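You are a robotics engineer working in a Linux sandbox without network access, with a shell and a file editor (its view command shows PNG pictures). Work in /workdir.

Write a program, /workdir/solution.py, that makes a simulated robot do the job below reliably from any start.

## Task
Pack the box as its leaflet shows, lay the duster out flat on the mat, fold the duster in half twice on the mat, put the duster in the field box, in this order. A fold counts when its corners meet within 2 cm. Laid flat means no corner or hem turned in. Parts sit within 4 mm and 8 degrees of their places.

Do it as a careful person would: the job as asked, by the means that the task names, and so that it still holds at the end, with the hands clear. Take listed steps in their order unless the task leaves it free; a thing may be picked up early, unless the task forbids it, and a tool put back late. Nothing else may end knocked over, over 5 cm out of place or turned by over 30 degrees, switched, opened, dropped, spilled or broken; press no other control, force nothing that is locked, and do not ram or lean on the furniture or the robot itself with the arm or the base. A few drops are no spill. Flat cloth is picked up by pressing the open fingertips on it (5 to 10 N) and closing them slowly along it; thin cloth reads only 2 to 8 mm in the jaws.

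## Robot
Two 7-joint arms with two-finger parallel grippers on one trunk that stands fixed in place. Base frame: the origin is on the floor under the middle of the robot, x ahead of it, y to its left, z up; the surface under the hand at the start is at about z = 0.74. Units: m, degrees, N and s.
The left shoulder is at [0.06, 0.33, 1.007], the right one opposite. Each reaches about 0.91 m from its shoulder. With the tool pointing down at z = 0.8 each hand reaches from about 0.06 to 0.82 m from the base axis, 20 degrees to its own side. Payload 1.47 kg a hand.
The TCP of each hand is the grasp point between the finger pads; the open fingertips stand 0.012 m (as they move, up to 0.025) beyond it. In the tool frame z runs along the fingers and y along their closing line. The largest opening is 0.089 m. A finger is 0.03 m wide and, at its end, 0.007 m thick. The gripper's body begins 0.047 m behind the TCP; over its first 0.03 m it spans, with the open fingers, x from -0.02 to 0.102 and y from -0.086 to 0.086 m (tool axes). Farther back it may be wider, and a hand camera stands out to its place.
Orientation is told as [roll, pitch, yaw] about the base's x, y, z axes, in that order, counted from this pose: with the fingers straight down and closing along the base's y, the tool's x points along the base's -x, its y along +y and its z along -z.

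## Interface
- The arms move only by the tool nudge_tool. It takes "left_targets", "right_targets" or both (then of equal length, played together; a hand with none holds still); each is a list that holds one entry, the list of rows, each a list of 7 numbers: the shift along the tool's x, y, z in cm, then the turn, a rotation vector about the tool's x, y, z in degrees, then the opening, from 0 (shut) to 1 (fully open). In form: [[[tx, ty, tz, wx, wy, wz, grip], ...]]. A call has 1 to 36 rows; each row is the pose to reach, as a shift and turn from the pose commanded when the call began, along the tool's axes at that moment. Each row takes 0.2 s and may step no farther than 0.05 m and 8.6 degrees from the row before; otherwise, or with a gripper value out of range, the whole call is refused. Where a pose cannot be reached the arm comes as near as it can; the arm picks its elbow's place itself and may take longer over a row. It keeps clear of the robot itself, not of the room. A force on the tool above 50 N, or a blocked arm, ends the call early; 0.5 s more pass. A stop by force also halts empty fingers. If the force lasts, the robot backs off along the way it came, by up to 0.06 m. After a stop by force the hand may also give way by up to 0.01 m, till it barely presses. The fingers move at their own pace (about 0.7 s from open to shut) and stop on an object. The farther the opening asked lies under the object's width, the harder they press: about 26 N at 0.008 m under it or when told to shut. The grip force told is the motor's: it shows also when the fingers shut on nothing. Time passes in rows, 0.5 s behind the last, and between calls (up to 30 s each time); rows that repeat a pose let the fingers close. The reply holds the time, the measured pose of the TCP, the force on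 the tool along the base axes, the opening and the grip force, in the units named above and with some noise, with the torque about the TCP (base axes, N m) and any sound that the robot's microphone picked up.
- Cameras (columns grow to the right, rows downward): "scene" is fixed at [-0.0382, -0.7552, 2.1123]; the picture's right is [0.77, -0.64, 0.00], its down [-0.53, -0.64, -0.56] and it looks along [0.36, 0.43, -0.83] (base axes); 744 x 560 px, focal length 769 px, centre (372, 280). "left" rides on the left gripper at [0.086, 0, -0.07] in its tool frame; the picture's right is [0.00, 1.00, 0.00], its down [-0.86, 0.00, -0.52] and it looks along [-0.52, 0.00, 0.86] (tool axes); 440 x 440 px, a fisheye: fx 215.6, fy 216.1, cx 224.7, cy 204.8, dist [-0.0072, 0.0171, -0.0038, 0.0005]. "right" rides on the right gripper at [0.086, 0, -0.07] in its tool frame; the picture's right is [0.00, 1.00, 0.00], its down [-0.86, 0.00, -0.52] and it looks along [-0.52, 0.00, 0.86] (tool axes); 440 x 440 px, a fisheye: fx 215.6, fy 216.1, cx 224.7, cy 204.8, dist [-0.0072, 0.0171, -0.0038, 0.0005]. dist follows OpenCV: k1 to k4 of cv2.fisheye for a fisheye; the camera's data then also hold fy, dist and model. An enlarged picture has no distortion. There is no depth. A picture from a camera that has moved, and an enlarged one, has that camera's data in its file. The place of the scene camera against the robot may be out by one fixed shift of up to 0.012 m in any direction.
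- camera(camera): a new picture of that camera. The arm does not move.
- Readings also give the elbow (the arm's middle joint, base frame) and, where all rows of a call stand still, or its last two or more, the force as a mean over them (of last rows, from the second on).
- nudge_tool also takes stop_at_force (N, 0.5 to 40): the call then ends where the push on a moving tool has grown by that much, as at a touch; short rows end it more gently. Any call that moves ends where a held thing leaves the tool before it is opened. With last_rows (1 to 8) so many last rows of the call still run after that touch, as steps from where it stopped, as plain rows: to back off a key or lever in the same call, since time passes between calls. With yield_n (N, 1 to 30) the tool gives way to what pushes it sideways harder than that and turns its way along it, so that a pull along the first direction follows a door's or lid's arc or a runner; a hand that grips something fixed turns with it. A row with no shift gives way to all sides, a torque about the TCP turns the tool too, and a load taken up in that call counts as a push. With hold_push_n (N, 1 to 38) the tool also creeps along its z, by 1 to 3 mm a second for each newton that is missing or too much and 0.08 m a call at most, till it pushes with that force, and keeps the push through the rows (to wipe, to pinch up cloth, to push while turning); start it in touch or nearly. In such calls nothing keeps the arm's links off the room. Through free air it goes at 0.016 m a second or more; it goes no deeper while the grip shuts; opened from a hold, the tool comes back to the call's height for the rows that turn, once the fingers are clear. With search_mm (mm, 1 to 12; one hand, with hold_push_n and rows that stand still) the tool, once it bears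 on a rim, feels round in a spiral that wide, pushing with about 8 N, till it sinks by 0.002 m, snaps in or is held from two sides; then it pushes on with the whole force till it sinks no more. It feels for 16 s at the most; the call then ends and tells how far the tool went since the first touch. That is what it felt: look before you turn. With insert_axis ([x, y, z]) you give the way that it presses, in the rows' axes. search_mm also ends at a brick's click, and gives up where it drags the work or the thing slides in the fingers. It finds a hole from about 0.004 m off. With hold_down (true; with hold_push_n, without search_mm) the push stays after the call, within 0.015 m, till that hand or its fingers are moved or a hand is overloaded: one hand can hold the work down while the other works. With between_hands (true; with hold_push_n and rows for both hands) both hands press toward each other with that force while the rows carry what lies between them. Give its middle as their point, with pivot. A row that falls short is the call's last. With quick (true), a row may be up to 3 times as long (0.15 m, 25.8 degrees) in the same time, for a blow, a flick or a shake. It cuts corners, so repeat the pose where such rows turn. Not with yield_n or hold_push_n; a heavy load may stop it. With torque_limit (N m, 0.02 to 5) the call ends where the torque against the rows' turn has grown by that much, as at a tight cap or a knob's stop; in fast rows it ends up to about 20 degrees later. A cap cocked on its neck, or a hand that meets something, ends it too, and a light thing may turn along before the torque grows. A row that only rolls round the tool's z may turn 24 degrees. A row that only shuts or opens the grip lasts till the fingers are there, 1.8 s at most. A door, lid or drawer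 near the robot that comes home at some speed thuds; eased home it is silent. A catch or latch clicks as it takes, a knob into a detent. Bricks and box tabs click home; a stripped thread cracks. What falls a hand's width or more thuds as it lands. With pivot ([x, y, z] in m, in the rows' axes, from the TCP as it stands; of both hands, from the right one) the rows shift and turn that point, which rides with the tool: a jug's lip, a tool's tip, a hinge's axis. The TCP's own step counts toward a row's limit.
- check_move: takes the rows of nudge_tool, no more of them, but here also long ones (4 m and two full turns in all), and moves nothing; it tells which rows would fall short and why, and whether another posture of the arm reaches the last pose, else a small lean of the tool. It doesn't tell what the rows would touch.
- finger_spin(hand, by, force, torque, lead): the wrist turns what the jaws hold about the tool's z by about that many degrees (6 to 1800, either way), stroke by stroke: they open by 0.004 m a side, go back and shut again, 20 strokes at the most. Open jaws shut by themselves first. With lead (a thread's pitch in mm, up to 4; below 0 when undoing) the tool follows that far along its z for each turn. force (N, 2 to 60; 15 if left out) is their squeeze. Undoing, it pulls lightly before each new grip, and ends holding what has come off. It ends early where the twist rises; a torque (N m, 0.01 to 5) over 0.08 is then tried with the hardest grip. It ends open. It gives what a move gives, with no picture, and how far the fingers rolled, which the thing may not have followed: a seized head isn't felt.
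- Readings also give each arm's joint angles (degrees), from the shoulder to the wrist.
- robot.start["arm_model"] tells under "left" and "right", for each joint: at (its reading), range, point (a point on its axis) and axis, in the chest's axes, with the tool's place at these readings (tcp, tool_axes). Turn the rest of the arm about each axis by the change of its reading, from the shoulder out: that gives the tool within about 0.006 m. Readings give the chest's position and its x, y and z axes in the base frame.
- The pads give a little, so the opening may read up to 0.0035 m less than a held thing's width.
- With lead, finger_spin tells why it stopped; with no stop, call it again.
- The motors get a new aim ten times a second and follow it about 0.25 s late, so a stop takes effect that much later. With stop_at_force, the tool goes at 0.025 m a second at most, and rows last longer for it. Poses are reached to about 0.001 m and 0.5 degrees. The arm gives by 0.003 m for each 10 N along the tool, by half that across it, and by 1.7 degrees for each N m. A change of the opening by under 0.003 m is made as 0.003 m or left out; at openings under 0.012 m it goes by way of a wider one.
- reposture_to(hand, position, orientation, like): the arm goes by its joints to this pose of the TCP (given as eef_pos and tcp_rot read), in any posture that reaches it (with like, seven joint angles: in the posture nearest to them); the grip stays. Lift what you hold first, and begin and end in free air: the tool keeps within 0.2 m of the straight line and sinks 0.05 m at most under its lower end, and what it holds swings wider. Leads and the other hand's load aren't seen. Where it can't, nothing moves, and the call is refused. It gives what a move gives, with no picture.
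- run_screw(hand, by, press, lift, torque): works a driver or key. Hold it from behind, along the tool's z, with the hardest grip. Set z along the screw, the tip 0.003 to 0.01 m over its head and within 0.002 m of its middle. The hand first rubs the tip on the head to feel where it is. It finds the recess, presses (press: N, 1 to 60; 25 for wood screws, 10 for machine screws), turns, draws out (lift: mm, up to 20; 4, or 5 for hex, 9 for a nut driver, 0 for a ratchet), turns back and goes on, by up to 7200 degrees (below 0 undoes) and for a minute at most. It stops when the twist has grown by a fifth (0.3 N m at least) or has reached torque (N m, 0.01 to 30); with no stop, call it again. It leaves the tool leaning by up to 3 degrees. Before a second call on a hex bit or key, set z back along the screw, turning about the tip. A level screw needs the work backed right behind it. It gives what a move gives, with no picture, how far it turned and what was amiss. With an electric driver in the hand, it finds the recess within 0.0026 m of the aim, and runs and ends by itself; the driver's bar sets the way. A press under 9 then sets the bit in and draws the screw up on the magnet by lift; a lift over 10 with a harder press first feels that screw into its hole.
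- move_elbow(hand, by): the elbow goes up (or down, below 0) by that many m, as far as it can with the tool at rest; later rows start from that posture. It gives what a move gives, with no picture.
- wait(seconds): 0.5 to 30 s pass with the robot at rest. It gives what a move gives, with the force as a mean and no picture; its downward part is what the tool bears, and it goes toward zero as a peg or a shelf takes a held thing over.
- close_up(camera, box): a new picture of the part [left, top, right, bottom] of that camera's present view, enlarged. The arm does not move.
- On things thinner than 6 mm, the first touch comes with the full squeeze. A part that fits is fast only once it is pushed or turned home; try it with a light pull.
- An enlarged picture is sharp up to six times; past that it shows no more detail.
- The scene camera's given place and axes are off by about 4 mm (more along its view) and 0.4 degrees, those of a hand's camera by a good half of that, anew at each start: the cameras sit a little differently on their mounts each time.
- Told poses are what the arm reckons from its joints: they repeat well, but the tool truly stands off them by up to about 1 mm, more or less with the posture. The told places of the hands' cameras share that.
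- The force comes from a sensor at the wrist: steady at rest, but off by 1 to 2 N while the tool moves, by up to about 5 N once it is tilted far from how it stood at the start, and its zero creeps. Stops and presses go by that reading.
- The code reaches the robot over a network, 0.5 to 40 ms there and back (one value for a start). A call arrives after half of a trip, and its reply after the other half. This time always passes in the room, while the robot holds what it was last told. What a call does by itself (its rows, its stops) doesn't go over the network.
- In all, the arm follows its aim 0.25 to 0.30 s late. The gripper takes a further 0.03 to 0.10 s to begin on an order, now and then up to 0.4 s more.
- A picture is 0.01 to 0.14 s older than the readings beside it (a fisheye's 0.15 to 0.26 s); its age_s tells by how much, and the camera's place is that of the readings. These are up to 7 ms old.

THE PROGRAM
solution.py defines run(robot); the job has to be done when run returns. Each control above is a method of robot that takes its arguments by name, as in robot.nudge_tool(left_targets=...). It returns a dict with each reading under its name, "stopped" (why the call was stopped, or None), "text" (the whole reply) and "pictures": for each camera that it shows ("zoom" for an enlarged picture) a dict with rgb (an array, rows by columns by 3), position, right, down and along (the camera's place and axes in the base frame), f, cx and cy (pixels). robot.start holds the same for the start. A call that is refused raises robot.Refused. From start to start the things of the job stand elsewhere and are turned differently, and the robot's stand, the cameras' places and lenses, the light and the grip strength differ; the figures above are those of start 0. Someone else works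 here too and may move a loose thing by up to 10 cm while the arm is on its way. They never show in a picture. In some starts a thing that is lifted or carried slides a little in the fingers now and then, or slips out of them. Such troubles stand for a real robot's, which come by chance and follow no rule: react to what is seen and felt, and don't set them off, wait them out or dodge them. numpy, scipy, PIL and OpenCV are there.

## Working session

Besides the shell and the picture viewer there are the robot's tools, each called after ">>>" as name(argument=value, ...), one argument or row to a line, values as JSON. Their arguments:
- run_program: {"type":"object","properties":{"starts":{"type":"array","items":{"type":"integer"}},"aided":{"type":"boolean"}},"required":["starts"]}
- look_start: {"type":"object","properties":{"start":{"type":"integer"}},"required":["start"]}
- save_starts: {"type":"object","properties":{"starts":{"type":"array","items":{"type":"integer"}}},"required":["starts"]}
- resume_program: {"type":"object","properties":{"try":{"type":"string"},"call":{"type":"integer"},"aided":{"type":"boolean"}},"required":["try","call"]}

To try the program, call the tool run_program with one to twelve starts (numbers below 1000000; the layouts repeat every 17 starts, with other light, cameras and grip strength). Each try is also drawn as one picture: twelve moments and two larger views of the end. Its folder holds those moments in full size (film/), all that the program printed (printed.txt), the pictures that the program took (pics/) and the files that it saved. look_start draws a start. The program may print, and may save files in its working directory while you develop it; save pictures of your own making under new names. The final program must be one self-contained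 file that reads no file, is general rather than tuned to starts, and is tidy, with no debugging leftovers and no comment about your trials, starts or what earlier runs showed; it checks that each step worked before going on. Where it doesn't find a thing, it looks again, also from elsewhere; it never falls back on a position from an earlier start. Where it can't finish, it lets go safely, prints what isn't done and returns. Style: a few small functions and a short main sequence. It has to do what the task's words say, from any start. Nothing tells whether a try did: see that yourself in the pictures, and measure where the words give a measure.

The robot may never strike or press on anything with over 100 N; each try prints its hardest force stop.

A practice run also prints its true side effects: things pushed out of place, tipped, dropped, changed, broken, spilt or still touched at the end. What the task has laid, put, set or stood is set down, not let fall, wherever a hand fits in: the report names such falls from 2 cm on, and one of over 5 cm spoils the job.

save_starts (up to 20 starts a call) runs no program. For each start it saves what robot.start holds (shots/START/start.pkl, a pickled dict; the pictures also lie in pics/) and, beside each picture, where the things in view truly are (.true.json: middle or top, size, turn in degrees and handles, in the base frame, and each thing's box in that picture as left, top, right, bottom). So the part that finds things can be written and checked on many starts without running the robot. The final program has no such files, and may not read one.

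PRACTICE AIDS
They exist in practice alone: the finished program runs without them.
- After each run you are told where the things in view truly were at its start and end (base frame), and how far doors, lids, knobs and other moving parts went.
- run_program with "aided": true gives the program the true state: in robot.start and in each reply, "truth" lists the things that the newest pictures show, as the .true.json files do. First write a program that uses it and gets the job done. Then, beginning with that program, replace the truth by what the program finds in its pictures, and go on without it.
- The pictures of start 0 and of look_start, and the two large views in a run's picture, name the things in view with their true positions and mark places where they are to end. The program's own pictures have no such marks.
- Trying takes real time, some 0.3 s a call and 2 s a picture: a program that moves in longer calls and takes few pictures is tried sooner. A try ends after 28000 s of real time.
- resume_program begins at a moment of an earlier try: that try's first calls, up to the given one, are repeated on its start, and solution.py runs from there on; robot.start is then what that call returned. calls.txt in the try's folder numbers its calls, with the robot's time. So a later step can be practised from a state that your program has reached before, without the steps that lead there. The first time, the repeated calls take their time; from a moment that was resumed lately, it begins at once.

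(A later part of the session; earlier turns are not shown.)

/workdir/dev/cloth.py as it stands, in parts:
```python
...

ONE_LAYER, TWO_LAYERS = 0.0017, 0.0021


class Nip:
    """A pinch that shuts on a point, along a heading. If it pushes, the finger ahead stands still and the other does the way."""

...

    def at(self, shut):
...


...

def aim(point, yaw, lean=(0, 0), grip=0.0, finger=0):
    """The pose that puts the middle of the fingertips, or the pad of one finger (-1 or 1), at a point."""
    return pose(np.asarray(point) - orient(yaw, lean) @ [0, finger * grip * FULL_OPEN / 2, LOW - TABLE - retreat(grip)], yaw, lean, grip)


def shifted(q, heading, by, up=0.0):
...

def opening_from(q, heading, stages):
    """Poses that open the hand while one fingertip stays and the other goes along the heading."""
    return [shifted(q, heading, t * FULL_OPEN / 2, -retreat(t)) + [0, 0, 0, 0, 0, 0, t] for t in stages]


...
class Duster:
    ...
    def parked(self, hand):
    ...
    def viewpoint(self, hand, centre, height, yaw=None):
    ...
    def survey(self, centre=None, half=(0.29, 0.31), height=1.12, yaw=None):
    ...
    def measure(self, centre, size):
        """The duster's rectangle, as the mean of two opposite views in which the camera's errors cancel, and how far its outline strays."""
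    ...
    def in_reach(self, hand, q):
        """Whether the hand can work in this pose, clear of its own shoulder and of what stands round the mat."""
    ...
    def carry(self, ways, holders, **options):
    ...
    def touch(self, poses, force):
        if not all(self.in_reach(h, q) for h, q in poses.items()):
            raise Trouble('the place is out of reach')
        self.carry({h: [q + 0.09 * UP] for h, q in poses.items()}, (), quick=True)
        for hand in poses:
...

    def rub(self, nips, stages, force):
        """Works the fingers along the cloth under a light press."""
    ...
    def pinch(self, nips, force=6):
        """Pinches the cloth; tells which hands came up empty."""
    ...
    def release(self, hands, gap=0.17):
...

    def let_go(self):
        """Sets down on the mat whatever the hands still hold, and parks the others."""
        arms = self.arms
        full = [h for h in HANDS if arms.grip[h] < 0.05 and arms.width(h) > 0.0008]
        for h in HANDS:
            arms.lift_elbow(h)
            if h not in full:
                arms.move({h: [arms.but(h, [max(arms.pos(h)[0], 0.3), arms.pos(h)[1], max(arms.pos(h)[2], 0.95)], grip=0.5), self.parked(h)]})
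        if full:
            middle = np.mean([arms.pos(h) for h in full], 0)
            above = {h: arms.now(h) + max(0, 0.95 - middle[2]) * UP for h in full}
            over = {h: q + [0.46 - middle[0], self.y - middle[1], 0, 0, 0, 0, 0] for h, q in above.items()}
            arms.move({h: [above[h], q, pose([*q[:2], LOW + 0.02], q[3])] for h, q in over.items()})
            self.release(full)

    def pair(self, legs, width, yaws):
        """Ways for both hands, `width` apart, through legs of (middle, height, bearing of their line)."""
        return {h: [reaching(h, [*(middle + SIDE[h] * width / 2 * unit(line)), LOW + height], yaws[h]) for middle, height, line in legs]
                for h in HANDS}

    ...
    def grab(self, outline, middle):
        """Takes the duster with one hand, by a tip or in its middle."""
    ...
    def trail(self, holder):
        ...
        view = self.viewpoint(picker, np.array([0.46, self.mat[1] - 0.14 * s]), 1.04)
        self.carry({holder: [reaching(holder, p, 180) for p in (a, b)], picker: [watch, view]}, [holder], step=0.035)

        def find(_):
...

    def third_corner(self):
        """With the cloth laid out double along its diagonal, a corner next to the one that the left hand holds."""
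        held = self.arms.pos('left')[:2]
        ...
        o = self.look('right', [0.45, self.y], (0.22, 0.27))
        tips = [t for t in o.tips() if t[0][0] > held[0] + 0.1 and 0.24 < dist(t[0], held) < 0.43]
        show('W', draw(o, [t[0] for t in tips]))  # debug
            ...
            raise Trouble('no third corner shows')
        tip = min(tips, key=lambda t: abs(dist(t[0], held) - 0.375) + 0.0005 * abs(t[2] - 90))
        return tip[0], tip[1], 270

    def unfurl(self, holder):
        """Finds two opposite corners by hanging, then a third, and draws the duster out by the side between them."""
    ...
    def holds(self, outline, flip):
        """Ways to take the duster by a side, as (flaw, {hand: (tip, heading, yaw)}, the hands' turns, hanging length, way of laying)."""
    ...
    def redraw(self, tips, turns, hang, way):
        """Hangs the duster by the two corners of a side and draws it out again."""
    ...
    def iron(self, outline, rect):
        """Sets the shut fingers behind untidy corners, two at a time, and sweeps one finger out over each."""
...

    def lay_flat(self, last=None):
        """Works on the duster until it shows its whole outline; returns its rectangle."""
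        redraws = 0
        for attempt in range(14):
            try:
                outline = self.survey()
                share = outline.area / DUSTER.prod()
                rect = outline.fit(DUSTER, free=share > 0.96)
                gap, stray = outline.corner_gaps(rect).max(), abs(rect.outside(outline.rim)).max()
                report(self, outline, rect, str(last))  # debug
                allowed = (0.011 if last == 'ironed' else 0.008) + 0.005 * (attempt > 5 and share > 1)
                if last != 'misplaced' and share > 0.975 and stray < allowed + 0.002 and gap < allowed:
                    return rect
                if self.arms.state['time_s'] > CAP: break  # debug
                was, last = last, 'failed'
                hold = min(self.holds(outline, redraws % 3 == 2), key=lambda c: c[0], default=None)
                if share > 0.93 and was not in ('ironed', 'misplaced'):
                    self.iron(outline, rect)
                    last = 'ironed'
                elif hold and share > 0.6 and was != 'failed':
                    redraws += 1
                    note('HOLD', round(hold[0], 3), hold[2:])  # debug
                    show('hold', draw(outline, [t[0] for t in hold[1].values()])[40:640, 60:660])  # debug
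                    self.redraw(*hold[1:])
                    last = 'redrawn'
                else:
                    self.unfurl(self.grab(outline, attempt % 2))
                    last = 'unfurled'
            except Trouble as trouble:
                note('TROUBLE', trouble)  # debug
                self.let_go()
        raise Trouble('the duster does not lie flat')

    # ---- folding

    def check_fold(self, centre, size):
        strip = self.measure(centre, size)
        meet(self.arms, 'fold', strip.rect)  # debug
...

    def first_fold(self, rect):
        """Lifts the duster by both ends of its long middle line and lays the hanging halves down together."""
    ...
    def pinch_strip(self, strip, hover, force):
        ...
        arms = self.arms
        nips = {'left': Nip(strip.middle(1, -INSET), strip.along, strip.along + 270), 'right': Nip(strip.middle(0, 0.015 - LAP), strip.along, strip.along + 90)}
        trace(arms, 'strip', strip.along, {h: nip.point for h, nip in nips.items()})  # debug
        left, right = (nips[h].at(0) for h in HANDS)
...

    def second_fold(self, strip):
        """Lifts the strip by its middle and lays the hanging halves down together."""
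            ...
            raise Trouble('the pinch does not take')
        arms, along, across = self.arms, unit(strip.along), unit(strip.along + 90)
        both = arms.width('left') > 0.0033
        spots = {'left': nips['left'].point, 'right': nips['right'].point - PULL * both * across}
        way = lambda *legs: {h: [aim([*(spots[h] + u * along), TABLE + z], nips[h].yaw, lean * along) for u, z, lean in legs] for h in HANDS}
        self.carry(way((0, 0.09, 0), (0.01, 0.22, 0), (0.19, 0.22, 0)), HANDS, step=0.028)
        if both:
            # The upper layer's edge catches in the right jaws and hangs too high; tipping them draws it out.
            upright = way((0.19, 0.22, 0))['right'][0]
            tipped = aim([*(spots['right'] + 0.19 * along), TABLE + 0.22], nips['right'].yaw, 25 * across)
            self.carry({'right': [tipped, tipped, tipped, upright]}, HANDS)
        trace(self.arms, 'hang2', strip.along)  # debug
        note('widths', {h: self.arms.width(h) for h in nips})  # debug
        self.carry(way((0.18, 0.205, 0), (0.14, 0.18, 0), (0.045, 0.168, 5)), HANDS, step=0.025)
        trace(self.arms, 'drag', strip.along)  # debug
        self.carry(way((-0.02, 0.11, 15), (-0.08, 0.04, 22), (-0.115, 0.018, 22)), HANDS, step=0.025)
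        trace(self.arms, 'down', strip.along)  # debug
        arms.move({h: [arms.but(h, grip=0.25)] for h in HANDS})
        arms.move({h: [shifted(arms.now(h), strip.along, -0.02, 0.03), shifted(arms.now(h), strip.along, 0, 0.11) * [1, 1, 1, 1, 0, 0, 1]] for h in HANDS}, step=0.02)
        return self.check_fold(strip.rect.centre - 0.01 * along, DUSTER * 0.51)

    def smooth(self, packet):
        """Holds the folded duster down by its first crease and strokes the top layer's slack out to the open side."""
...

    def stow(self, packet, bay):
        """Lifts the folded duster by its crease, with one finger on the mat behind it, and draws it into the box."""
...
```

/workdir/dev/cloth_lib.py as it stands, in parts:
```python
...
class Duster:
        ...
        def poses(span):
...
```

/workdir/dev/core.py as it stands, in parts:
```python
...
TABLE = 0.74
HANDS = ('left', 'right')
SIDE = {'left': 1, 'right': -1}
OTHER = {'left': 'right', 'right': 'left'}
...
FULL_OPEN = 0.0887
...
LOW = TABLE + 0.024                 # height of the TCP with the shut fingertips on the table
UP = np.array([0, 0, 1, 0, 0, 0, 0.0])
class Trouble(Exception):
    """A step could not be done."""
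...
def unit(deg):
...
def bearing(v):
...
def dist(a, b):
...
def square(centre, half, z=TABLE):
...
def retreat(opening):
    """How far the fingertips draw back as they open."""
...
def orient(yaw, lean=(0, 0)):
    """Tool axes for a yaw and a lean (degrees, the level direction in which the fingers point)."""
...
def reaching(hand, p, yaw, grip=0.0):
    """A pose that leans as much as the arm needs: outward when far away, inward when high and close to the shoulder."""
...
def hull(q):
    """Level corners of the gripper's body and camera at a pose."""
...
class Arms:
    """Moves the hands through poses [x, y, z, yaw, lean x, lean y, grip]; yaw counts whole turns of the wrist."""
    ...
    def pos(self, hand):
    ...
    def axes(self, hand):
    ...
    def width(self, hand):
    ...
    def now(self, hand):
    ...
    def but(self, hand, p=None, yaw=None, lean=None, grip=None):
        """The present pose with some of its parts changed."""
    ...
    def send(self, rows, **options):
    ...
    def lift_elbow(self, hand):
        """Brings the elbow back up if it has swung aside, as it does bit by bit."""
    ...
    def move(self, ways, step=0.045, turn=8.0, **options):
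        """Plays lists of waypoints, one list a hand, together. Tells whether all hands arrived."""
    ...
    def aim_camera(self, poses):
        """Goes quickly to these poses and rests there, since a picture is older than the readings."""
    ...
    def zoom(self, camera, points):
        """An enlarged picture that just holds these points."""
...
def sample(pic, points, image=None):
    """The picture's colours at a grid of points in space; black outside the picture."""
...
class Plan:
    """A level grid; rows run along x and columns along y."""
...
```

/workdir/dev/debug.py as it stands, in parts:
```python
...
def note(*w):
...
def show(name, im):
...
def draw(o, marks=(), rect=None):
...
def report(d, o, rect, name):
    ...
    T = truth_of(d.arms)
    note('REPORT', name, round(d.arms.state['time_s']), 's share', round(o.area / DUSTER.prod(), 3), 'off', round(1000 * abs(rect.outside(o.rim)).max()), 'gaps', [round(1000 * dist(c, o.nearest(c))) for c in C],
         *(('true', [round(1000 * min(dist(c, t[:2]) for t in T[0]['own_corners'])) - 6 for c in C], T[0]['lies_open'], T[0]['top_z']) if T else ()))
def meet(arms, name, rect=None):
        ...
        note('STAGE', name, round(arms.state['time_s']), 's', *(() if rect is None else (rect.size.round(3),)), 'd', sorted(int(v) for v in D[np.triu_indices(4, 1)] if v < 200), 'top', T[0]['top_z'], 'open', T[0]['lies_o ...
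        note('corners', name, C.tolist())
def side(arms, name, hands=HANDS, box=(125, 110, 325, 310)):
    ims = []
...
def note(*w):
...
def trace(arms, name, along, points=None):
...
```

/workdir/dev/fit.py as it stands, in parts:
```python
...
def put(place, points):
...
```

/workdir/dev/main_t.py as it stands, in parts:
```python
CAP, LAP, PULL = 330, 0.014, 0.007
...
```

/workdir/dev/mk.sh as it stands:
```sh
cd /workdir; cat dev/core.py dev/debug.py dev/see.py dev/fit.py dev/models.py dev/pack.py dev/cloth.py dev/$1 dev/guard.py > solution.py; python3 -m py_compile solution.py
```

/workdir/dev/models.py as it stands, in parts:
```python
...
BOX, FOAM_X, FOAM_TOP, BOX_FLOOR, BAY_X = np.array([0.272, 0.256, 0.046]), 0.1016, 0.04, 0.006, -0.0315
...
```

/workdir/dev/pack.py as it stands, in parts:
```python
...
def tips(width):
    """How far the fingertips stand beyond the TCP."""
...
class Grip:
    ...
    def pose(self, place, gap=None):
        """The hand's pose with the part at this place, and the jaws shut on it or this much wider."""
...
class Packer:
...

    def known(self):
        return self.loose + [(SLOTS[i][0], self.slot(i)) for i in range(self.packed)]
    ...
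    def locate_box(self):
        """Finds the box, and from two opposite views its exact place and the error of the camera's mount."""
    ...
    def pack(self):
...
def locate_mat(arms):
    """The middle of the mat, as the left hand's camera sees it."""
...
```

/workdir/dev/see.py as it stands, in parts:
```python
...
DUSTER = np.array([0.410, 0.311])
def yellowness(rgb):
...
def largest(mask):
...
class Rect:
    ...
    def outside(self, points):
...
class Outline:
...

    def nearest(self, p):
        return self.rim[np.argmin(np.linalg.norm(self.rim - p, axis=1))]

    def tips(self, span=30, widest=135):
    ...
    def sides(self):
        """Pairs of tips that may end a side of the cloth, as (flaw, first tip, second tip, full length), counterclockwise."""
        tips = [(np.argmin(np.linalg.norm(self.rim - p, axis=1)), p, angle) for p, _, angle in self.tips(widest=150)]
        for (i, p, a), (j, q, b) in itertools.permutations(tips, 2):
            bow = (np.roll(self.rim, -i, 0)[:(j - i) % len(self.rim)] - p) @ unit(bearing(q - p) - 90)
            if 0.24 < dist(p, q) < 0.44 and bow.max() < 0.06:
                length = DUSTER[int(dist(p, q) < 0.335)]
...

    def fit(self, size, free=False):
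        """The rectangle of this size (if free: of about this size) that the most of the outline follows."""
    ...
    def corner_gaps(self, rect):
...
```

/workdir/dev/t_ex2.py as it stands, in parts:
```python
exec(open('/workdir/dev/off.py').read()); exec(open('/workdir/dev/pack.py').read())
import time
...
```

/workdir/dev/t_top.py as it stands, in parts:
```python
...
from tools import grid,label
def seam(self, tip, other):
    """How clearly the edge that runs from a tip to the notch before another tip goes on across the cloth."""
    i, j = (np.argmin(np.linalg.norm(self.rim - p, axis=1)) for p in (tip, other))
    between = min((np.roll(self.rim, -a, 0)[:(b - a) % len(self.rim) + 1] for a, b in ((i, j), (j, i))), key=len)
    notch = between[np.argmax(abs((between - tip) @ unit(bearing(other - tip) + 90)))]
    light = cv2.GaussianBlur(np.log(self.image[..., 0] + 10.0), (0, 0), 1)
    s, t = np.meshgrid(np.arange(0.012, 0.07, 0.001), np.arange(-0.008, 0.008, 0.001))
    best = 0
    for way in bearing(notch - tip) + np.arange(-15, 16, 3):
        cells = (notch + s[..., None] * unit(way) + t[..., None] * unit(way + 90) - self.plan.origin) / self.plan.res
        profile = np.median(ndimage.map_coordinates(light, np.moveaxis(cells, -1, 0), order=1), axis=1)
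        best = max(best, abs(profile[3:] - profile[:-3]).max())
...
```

View /workdir/tmp/m.png

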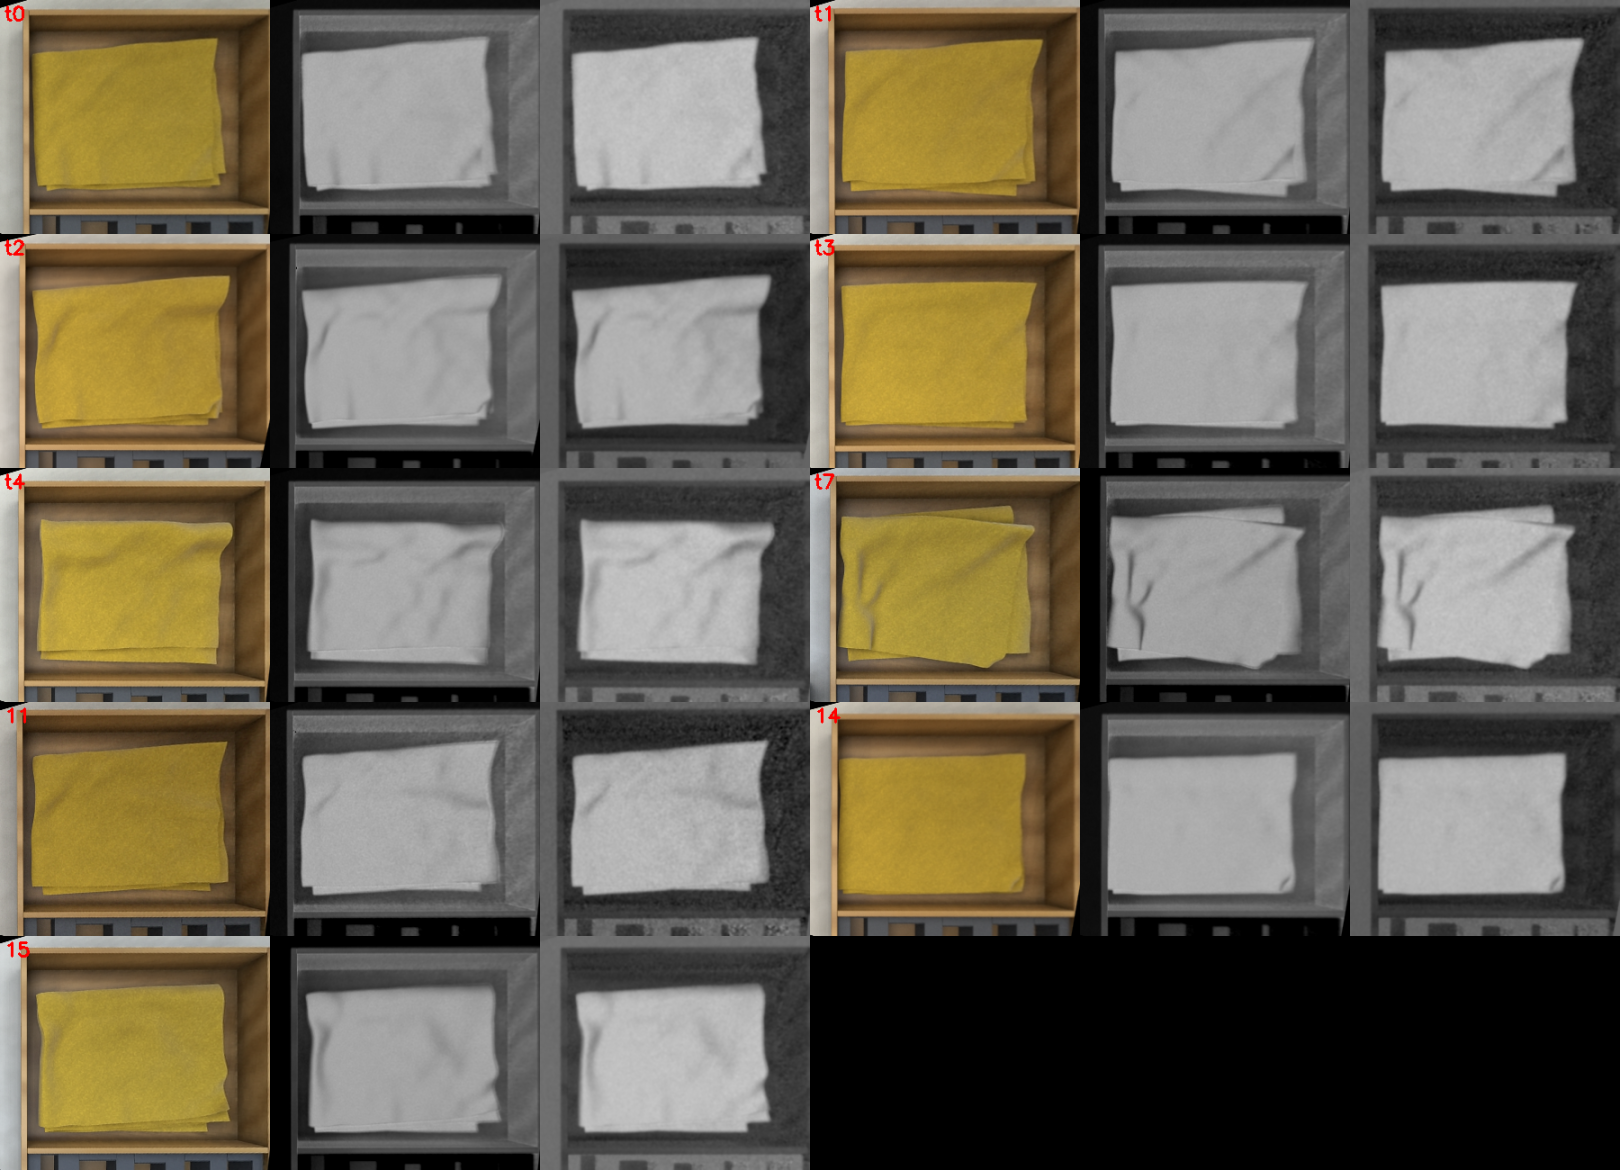

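```bash
cd /workdir && cp dev/cloth.py dev/cloth_087.py && cp dev/see.py dev/see_087.py && python3 - <<'EOF'
import re
def sub(s,a,b):
    assert s.count(a)==1,(s.count(a),a)
    return s.replace(a,b)
s=open('dev/see.py').read()
s=sub(s,"""    def nearest(self, p):
        return self.rim[np.argmin(np.linalg.norm(self.rim - p, axis=1))]
""","""    def index(self, p):
        return np.argmin(np.linalg.norm(self.rim - p, axis=1))

    def nearest(self, p):
        return self.rim[self.index(p)]

    def stretch(self, p, q):
        \"\"\"The rim from p counterclockwise to q.\"\"\"
        i, j = self.index(p), self.index(q)
        return np.roll(self.rim, -i, 0)[:(j - i) % len(self.rim) + 1]
""")
s=sub(s,"""        tips = [(np.argmin(np.linalg.norm(self.rim - p, axis=1)), p, angle) for p, _, angle in self.tips(widest=150)]
        for (i, p, a), (j, q, b) in itertools.permutations(tips, 2):
            bow = (np.roll(self.rim, -i, 0)[:(j - i) % len(self.rim)] - p) @ unit(bearing(q - p) - 90)
""","""        for (p, _, a), (q, _, b) in itertools.permutations(self.tips(widest=150), 2):
            bow = (self.stretch(p, q) - p) @ unit(bearing(q - p) - 90)
""")
s=sub(s,"""    def fit(self, size, free=False):""","""    def seam(self, tip, other):
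        \"\"\"How clearly the edge from a tip to the notch before another tip goes on across the cloth, as an upper layer's does.\"\"\"
        between = min(self.stretch(tip, other), self.stretch(other, tip), key=len)
        notch = between[np.argmax(abs((between - tip) @ unit(bearing(other - tip) + 90)))]
        light = cv2.GaussianBlur(np.log(self.image[..., 0] + 10.0), (0, 0), 1)
        s, t = (v[..., None] for v in np.meshgrid(np.arange(0.012, 0.07, 0.001), np.arange(-0.008, 0.008, 0.001)))
        cells = [(notch + s * unit(way) + t * unit(way + 90) - self.plan.origin) / self.plan.res for way in bearing(notch - tip) + np.arange(-15, 16, 3)]
        profiles = np.median(ndimage.map_coordinates(light, np.moveaxis(cells, -1, 0), order=1), axis=2)
        return abs(profiles[:, 3:] - profiles[:, :-3]).max()

    def fit(self, size, free=False):""")
s+="""
    def bias(self, rect):
        \"\"\"How much longer the first diagonal is than the second; the two limp corners of the cloth draw in.\"\"\"
        a, b, c, d = (self.rim[np.argmax(self.rim @ unit(rect.angle + turn))] for turn in (45, 135, 225, 315))
        return dist(a, c) - dist(b, d)
"""
open('dev/see.py','w').write(s)

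s=open('dev/cloth.py').read()
s=sub(s,"""ONE_LAYER, TWO_LAYERS = 0.0017, 0.0021
""","""PLEAT = 0.0017                      # the least that the jaws read with a pleat between them
""")
s=s.replace('ONE_LAYER','PLEAT')
s=sub(s,"""        if not all(self.in_reach(h, q) for h, q in poses.items()):
            raise Trouble('the place is out of reach')
""","""        if not all(self.in_reach(h, q) and apart(q, poses.get(OTHER[h], self.arms.now(OTHER[h]))) for h, q in poses.items()):
            raise OutOfReach('the place is out of reach')
""")
s=sub(s,"""def opening_from(q, heading, stages):
    \"\"\"Poses that open the hand while one fingertip stays and the other goes along the heading.\"\"\"
    return [shifted(q, heading, t * FULL_OPEN / 2, -retreat(t)) + [0, 0, 0, 0, 0, 0, t] for t in stages]
""","""def apart(a, b):
    \"\"\"Whether the two hands have room at these poses.\"\"\"
    way = unit(bearing(b - a))
    return (hull(b) @ way).min() - (hull(a) @ way).max() > 0.005 or dist(a[:3], b[:3]) > 0.22
""")
s=sub(s,"""class Nip:""","""class OutOfReach(Trouble):
    \"\"\"The duster lies where the hands cannot work on it.\"\"\"


class Nip:""")
s=sub(s,"""def aim(point, yaw, lean=(0, 0), grip=0.0, finger=0):
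    \"\"\"The pose that puts the middle of the fingertips, or the pad of one finger (-1 or 1), at a point.\"\"\"
    return pose(np.asarray(point) - orient(yaw, lean) @ [0, finger * grip * FULL_OPEN / 2, LOW - TABLE - retreat(grip)], yaw, lean, grip)
""","""def aim(point, yaw, lean):
    \"\"\"The pose that puts the shut fingertips at a point.\"\"\"
    return pose(point - orient(yaw, lean)[:, 2] * (LOW - TABLE), yaw, lean)
""")
a=s.index("    def let_go(self):"); b=s.index("    def pair(self")
s=s[:a]+'''    def let_go(self):
        """Parks the empty hands, and sets down on the mat whatever the others still hold."""
        arms = self.arms
        full = [h for h in HANDS if arms.grip[h] < 0.05 and arms.width(h) > 0.0008]
        for h in HANDS * 2:
            arms.lift_elbow(h)
            if h not in full and dist(arms.pos(h), self.parked(h)[:3]) > 0.02:
                q = arms.but(h, grip=max(0.25, arms.grip[h]))
                q = shifted(q, bearing(q - arms.now(OTHER[h])), 0.04 * (not apart(q, arms.now(OTHER[h]))), 0.015)
                arms.move({h: [q, np.r_[max(q[0], 0.3), q[1], max(q[2], 0.95), q[3:]], self.parked(h)]})
        if full:
            middle = np.mean([arms.pos(h) for h in full], 0)
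            above = {h: arms.now(h) + max(0, 0.95 - middle[2]) * UP for h in full}
            arms.move({h: [q, q + [0.46 - middle[0], self.y - middle[1], 0, 0, 0, 0, 0]] for h, q in above.items()})
            arms.move({h: [arms.but(h, [*arms.pos(h)[:2], LOW + 0.02], lean=(0, 0))] for h in full})
            self.release(full)

'''+s[b:]
s=sub(s,"""        self.carry({holder: [reaching(holder, p, 180) for p in (a, b)], picker: [watch, view]}, [holder], step=0.035)
""","""        self.carry({holder: [reaching(holder, a, 180), reaching(holder, b, 180 + 90 * s * (length < 0.3))], picker: [watch, view]}, [holder], step=0.035)
""")
s=sub(s,"""a corner next to the one that the left hand holds.""","""the free corner of its upper layer.""")
s=sub(s,"0.24 < dist(t[0], held) < 0.43]","0.22 < dist(t[0], held) < 0.43][:2]")
s=sub(s,"""        tip = min(tips, key=lambda t: abs(dist(t[0], held) - 0.375) + 0.0005 * abs(t[2] - 90))
        return tip[0], tip[1], 270
""","""        tip = max(itertools.product(tips, tips), key=lambda pair: pair[0] is not pair[1] and o.seam(pair[0][0], pair[1][0]))[0]
        note('THIRD', round(dist(tip[0], held), 3), [round(o.seam(a[0], b[0]), 3) for a, b in itertools.permutations(tips, 2)])  # debug
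        return tip[0], tip[1], 270
""")
a=s.index("    def lay_flat(self"); b=s.index("    # ---- folding")
s=s[:a]+'''    def lay_flat(self, last=None):
        """Works on the duster until it shows its whole outline; returns its rectangle."""
        redraws, turned = 0, False
        for attempt in range(14):
            try:
                outline = self.survey()
                share = outline.area / DUSTER.prod()
                rect = outline.fit(DUSTER, free=share > 0.96)
                gap, stray = outline.corner_gaps(rect).max(), abs(rect.outside(outline.rim)).max()
                report(self, outline, rect, str(last))  # debug
                allowed = (0.011 if last == 'ironed' else 0.008) + 0.005 * (attempt > 5 and share > 1)
                flat = last != 'misplaced' and share > 0.975 and stray < allowed + 0.002 and gap < allowed
                # With the wrong face up, a limp corner would end under the folded duster, where it cannot be smoothed out.
                turn_over = flat and not turned and outline.bias(rect) < -0.002
                hold = min(self.holds(outline, turn_over or redraws % 3 == 2), key=lambda c: c[0], default=None)
                if flat and not (turn_over and hold):
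                    return rect
                if self.arms.state['time_s'] > CAP: break  # debug
                was, last, turned = last, 'failed', turned or turn_over
                if share > 0.93 and not flat and was not in ('ironed', 'misplaced'):
                    self.iron(outline, rect)
                    last = 'ironed'
                elif hold and share > 0.6 and was != 'failed':
                    redraws += 1
                    note('HOLD', round(hold[0], 3), hold[2:])  # debug
                    show('hold', draw(outline, [t[0] for t in hold[1].values()])[40:640, 60:660])  # debug
                    self.redraw(*hold[1:])
                    last = 'redrawn'
                else:
                    self.unfurl(self.grab(outline, attempt % 2))
                    last = 'unfurled'
            except Trouble as trouble:
                note('TROUBLE', trouble)  # debug
                self.let_go()
        raise Trouble('the duster does not lie flat')

'''+s[b:]
s=sub(s,"""        nips = {'left': Nip(strip.middle(1, -INSET), strip.along, strip.along + 270), 'right': Nip(strip.middle(0, 0.015 - LAP), strip.along, strip.along + 90)}
""","""        nips = {h: Nip(strip.middle(side, beyond) + 0.003 * unit(strip.along), strip.along, strip.along + 180 + 90 * SIDE[h])
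                for h, side, beyond in (('left', 1, -0.045), ('right', 0, 0.004))}
""")
a=s.index("        arms, along, across = self.arms, unit(strip.along), unit(strip.along + 90)"); b=s.index("        trace(self.arms, 'down'")
s=s[:a]+'''        arms, along, across = self.arms, unit(strip.along), unit(strip.along + 90)
        spots = {'left': nips['left'].point, 'right': nips['right'].point - 0.005 * across}

        def way(hand, legs, tip=0):
            return [aim(np.r_[spots[hand] + u * along, TABLE + z], nips[hand].yaw, lean * along + tip * across) for u, z, lean in legs]
        top = (0.19, 0.22, 0)
        self.carry({h: way(h, [(0, 0.09, 0), (0.01, 0.22, 0), top]) for h in HANDS}, HANDS, step=0.028)
        trace(self.arms, 'lifted', strip.along)  # debug
        # The upper layer's edge catches in the right jaws and hangs too high; tipping them draws it out.
        for tip in (22, 30):
            self.carry({'right': way('right', [top] * 3, tip) + way('right', [top])}, HANDS)
        trace(self.arms, 'hang2', strip.along)  # debug
        note('widths', {h: self.arms.width(h) for h in nips})  # debug
        legs = (0.17, 0.205, 10), (0.095, 0.16, 25), (0.025, 0.1, 30), (-0.055, 0.025, 25), (-0.09, 0.018, 22)
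        self.carry({h: way(h, legs) for h in HANDS}, HANDS, step=0.025)
'''+s[b:]
s=sub(s,"strip.rect.centre - 0.01 * along, DUSTER * 0.51)","strip.rect.centre + 0.01 * along, DUSTER * 0.51)")
a=s.index("    def stow(self")
s=s[:a]+'''    # ---- stowing

    def seen_in(self, bay):
        """The points, 2 mm apart, at which the duster shows in and around the box's bay."""
        self.arms.aim_camera({'right': self.viewpoint('right', bay.centre + [0.02, 0.03], 1.06)})
        pic, plan = self.arms.zoom('right', square(bay.centre, (0.14, 0.17))), Plan(bay.centre, (0.13, 0.16), TABLE + 0.018, 0.002)
        show('box', pic['rgb'])  # debug
        yellow = sample(pic, plan.points, yellowness(pic['rgb']))
        return plan.points[largest(ndimage.binary_opening(yellow > max(0.185, 0.83 * np.percentile(yellow, 90))))][:, :2]

    def stow(self, packet, bay):
        """Lifts the folded duster by its crease, with one finger on the mat behind it, and draws it into the box."""
        arms, rect = self.arms, packet.rect
        arms.move({'left': [self.parked('left')]}, quick=True)
        nip = Nip(rect.at(-1, 0) + 0.03 * rect.axes[0], packet.along, 90, 0.5, True, (6, 8, 12, 20))
        if self.pinch({'right': nip}, 8):
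            raise Trouble('the pinch does not take')
        top, way = rect.centre + 0.05 * rect.axes[0], bay.axes[1]
        self.carry({'right': [pose([*p, LOW + z], nip.yaw) for p, z in ((nip.point + 0.01 * rect.axes[0], 0.06), (top, 0.21), (top, 0.25))]}, ['right'], step=0.028)
        note('widths', arms.width('right'))  # debug
        legs = (0.25, 0.22, 0), (0.12, 0.21, 0), (0.03, 0.175, 0), (-0.03, 0.12, 5), (-0.085, 0.02, 10)
        self.carry({'right': [pose([*(bay.at(-0.05, 0) + y * way), LOW + z], 180 + bay.angle, (lean, 0)) for y, z, lean in legs]}, ['right'], step=0.025)
        self.release(['right'])
        arms.move({'right': [arms.now('right') + 0.08 * UP]})
        seen = self.seen_in(bay)
        share = len(seen) * 0.002 ** 2 / DUSTER.prod()
        note('INBOX', round(share, 3), len(seen) and round(bay.outside(seen).max(), 4))  # debug
        meet(arms, 'stowed')  # debug
        if not 0.21 < share < 0.31 or bay.outside(seen).max() > 0.01:
            raise Trouble('the duster does not lie folded in the box')

    def fetch(self, bay):
        """Takes the duster back to the mat if it lies in the box."""
        seen = self.seen_in(bay)
        seen = seen[(bay.outside(seen) < -0.035) & (seen[:, 0] < bay.centre[0] + 0.012)]
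        if len(seen) > 200:
            arms, nip = self.arms, Nip(seen[np.argmin(np.linalg.norm(seen - seen.mean(0), axis=1))], bay.angle, 90)
            self.carry({'right': [nip.at(0) + 0.2 * UP, nip.at(0) + 0.06 * UP]}, ())
            arms.move({'right': [nip.at(0)]}, stop_at_force=3)
            arms.send({'right': [arms.now('right')] * 4}, hold_push_n=8)
            self.rub({'right': nip}, np.r_[np.linspace(0.1, 1, 10), 1], 8)
            self.carry({'right': [pose([*nip.point, 1], nip.yaw), reaching('right', [0.38, bay.centre[1] + 0.15, 1.2], nip.yaw)]}, ['right'], step=0.03)
        self.let_go()
'''
open('dev/cloth.py','w').write(s)

s=open('dev/pack.py').read()
s=sub(s,"""    def known(self):""","""    def bay(self):
        \"\"\"The box's free compartment.\"\"\"
        return Rect(*put(self.box, [BAY_X, 0, 0])[:2], bearing(self.box[:, 0]), 0.195, 0.242)

    def known(self):""")
open('dev/pack.py','w').write(s)

s=open('dev/debug.py').read()
s=sub(s,"'gaps', [","'bias', round(1000 * o.bias(rect)), 'gaps', [")
s=sub(s,"        note('corners', name, C.tolist())","        note('corners', name, C.tolist())\n        if max(D.ravel()) < 150: trace(arms, name, 90 if rect is None else rect.angle)")
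open('dev/debug.py','w').write(s)
EOF
cat > dev/main.py <<'EOF'


# ---------------------------------------------------------------- the job

PATIENCE = 2400                     # seconds after which the duster is not begun anew


def fold_and_stow(duster, packer, undone):
    """Lays the duster out, folds it and puts it in the box, beginning anew where a step goes wrong."""
    steps, last = undone[:], None
    while True:
        try:
            undone[:], bay = steps, None
            rect = duster.lay_flat(last)
            undone.pop(0)
            duster.smooth(packet := duster.second_fold(duster.first_fold(rect)))
            packer.locate_box()
            packet = duster.check_fold(packet.rect.centre, DUSTER * 0.51)
            undone.pop(0)
            duster.stow(packet, bay := packer.bay())
            undone.pop(0)
            return
        except Trouble as trouble:
            note('TROUBLE', trouble)  # debug
            if duster.arms.state['time_s'] > CAP: raise  # debug
            if duster.arms.state['time_s'] > PATIENCE:
                raise
            last = 'misplaced' if isinstance(trouble, OutOfReach) else None
            duster.let_go()
            if bay:
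                duster.fetch(bay)


def run(robot):
    undone = ['packing the box', 'laying the duster flat', 'folding it twice', 'putting it in the box']
    arms, duster = Arms(robot), None
    try:
        mat = locate_mat(arms)
        duster, packer = Duster(arms, mat), Packer(arms, mat)
        arms.move({'left': [duster.parked('left')]}, quick=True)
        packer.pack()
        undone.pop(0)
        note('PACKED', arms.state['time_s'])  # debug
        fold_and_stow(duster, packer, undone)
    except Trouble as trouble:
        print(f"Stopped, as {trouble}. Not done: {', '.join(undone)}.")
        if duster:
            duster.let_go()
EOF
cat dev/fake.py dev/main_t.py; grep -n "BAY\b" dev/*.py | grep -v _0 | head
```

```text
"""Kinematic stand-in: catches syntax/logic errors and step limits before a slow run."""
import sys, pickle, json, os, numpy as np
from scipy.spatial.transform import Rotation as Rot
R0=np.diag([-1.,1,-1])
class Refused(Exception): pass
class Fake:
    Refused=Refused
    def __init__(s, n=15):
        s.start=pickle.load(open(f'/workdir/shots/{n}/start.pkl','rb'))
        s.start['truth']=json.load(open(f'/workdir/shots/{n}/pics/000_scene.true.json'))['things']
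        s.st=dict(s.start); s.t=0; s.calls=0
    def nudge_tool(s, left_targets=None, right_targets=None, **kw):
        st=dict(s.st); k=3 if kw.get('quick') else 1; n=0
        assert not (left_targets and right_targets) or len(left_targets[0])==len(right_targets[0])
        for h,t in (('left',left_targets),('right',right_targets)):
            if t is None: continue
            rows=np.array(t[0]); assert 1<=len(rows)<=36, len(rows); n=len(rows)
            p0=np.array(st[h+'_eef_pos']); A=Rot.from_euler('xyz',st[h+'_tcp_rot'],degrees=True).as_matrix()@R0
            pp,RR=p0,A; q=list(st[h+'_joint angles']); sg=1 if h=='left' else -1
            sh=np.array([0.06,0.33*sg,1.007])
            for r in rows:
                p=p0+A@r[:3]/100; R=A@Rot.from_rotvec(r[3:6],degrees=True).as_matrix()
                rv=Rot.from_matrix(RR.T@R).as_rotvec(degrees=True)
                assert np.linalg.norm(p-pp)<=0.05*k and np.linalg.norm(rv)<=8.6*k, (np.linalg.norm(p-pp),rv)
                az=lambda p: np.degrees(np.arctan2(p[1]-sh[1],p[0]-sh[0]))
                q[6]+=sg*(-rv[2]-(az(p)-az(pp)))
                z=R[:,2]; w=p-0.247*z-sh; span=np.hypot(w@z,np.linalg.norm(w-(w@z)*z)-0.076)
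                if span>0.642: print('REACH',h,p.round(3),round(span,3))
                if abs(q[6])>176: print('Q7',h,p.round(3),round(q[6]))
                assert 0<=r[6]<=1
                pp,RR=p,R
            st[h+'_eef_pos']=pp.round(4).tolist(); st[h+'_tcp_rot']=Rot.from_matrix(RR@R0).as_euler('xyz',degrees=True).round(1).tolist()
            st[h+'_gripper_width']=max(0.003,rows[-1,6]*0.0887); st[h+'_joint angles']=q
        s.t+=0.2*n+0.5; st['time_s']=round(s.t,1); s.st=st; s.calls+=1
        return st
    def render(s, cam, **kw):
        sys.path.insert(0,'/workdir/dev')
        st=dict(s.st); A=Rot.from_euler('xyz',st[cam+'_tcp_rot'],degrees=True).as_matrix()@R0 if cam!='scene' else None
        pic=dict(position=np.array([0.47,0.05,1.5]),right=np.array([0,-1.,0]),down=np.array([-1.,0,0]),along=np.array([0,0,-1.]),f=500,cx=220,cy=220)
        import cv2
        im=np.full((440,440,3),100,np.uint8); cv2.fillPoly(im,[np.array([[90,120],[350,120],[350,320],[90,320]])],(160,130,40)); pic['rgb']=im
        return {'truth':[dict(name='duster',own_corners=[[.67,-.01,.74],[.67,-.01,.74],[.27,-.01,.74],[.27,-.01,.74]],lies_open=1,top_z=.75)],'pictures':{cam:pic,'zoom':pic},'text':'','stopped':None}
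    def camera(s,camera): return s.render(camera)
    def close_up(s,camera,box): return s.render(camera)
    def wait(s,seconds): return s.st
if __name__=='__main__':
    os.makedirs('/workdir/tmp/fake',exist_ok=True); os.chdir('/workdir/tmp/fake')
    g={}; exec(compile(open('/workdir/solution.py').read(),'solution.py','exec'),g)
    f=Fake(int(sys.argv[1]) if len(sys.argv)>1 else 15); g['run'](f); print('sim',f.t,'calls',f.calls)


CAP, LAP, PULL = 330, 0.014, 0.007
def run(robot):
    arms = Arms(robot)
    arms.state['text']=''
    d = Duster(arms, [0.482, 0.024])
    Duster.check_fold = lambda self, c, s: (lambda st: (setattr(st, 'rect', Rect(*c, 12, *s)), setattr(st, 'along', 12), setattr(st, 'middle', lambda side, beyond: st.rect.centre + (2*side-1)*(0.078+beyond)*unit(102)), st)[-1])(self.measure(c, s))
    d.stow(d.second_fold(d.first_fold(Rect(0.5,0.03,90,0.41,0.311))), [0.3435, 0.024 - 0.445])
    d.let_go()
    arms.grip['right']=0; d.let_go()
dev/models.py:53:MAT, BAY = np.array([0.53, 0.6]), np.array([0.212, 0.256])
dev/models.py:203:    if (abs(np.sort(size) - BAY) > 0.03).any():
```

```bash
cd /workdir && sed -i 's/    def wait(s,seconds): return s.st/    def wait(s,seconds): return s.st\n    def move_elbow(s,hand,by): return s.st/' dev/fake.py && cat > dev/main_t.py <<'EOF'


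CAP = 330
def run(robot):
    arms = Arms(robot)
    arms.state['text']=''
    d = Duster(arms, [0.482, 0.024])
    Duster.check_fold = lambda self, c, s: (lambda st: (setattr(st, 'rect', Rect(*c, 12, *s)), setattr(st, 'along', 12), setattr(st, 'middle', lambda side, beyond: st.rect.centre + (2*side-1)*(0.078+beyond)*unit(102)), st)[-1])(self.measure(c, s))
    o = d.survey(); r = o.fit(DUSTER); print(o.bias(r), [h[0] for h in d.holds(o, True)], o.seam(r.corners()[0], r.corners()[2]))
    p = d.second_fold(d.first_fold(Rect(0.5,0.03,90,0.41,0.311)))
    d.smooth(p)
    bay = Rect(0.3435, 0.024 - 0.445, 0, 0.195, 0.242)
    try: d.stow(p, bay)
    except Trouble as t: print(t)
    d.let_go()
    d.seen_in = lambda bay: bay.centre + np.random.randn(900, 2) * 0.02
    d.fetch(bay)
    arms.grip['right']=0; d.let_go()
    try: d.unfurl('left')
    except Trouble as t: print(t)
    Outline.tips = lambda self, **k: [(np.array([0.55, 0.1]), 180, 90), (np.array([0.55, -0.05]), 180, 90)]
    print(d.third_corner())
EOF
sh dev/mk.sh main_t.py && python3 dev/fake.py 2>&1 | tail; grep -v '^  \[' tmp/fake/log.txt | grep -v picture | tail -20 | cut -c1-200
```

```text
-3.1509602346768695e-06 [np.float64(0.022627645611619535), np.float64(0.022691890298794357)] 0.0
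the duster does not lie folded in the box
REACH right [ 0.449 -0.013  1.2  ] 0.648
REACH right [0.46 0.03 1.2 ] 0.674
REACH right [0.46  0.03  1.158] 0.643
the place is out of reach
(array([0.55, 0.1 ]), 180, 270)
sim 152.89999999999995 calls 81
ELBOW right [0.0411, -0.2028, 1.2761] 96.7
ELBOW right [0.0411, -0.2028, 1.2761] 96.7
ELBOW right [0.0411, -0.2028, 1.2761] 100.0
ELBOW right [0.0411, -0.2028, 1.2761] 100.0
ELBOW right [0.0411, -0.2028, 1.2761] 112.5
ELBOW right [0.0411, -0.2028, 1.2761] 112.5
ELBOW right [0.0411, -0.2028, 1.2761] 112.5
ELBOW right [0.0411, -0.2028, 1.2761] 114.6
hang 0.5860000000000005
ELBOW right [0.0411, -0.2028, 1.2761] 126.6
ELBOW right [0.0411, -0.2028, 1.2761] 129.3
ELBOW right [0.0411, -0.2028, 1.2761] 130.4
ELBOW right [0.0411, -0.2028, 1.2761] 132.5
widths {'right': 0.003}
ELBOW right [0.0411, -0.2028, 1.2761] 139.7
stretched 0.526 0.596
ELBOW right [0.0411, -0.2028, 1.2761] 143.6
THIRD 0.32 []
ELBOW right [0.0411, -0.2028, 1.2761] 151.8
THIRD 0.329 []
```

```bash
cd /workdir && python3 - <<'EOF'
s=open('dev/cloth.py').read()
a="q + [0.46 - middle[0], self.y - middle[1], 0, 0, 0, 0, 0]] for h, q in above.items()})"
assert a in s
s=s.replace(a,"q + [0.46 - middle[0], self.y - middle[1], min(0, 1.1 - middle[2]), 0, 0, 0, 0]] for h, q in above.items()})")
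open('dev/cloth.py','w').write(s)
EOF
(cat dev/main.py; echo; echo "CAP = 520") > dev/main_dev.py && sh dev/mk.sh main_dev.py && python3 -m pyflakes solution.py 2>/dev/null | head
```

```text
(no output)
```

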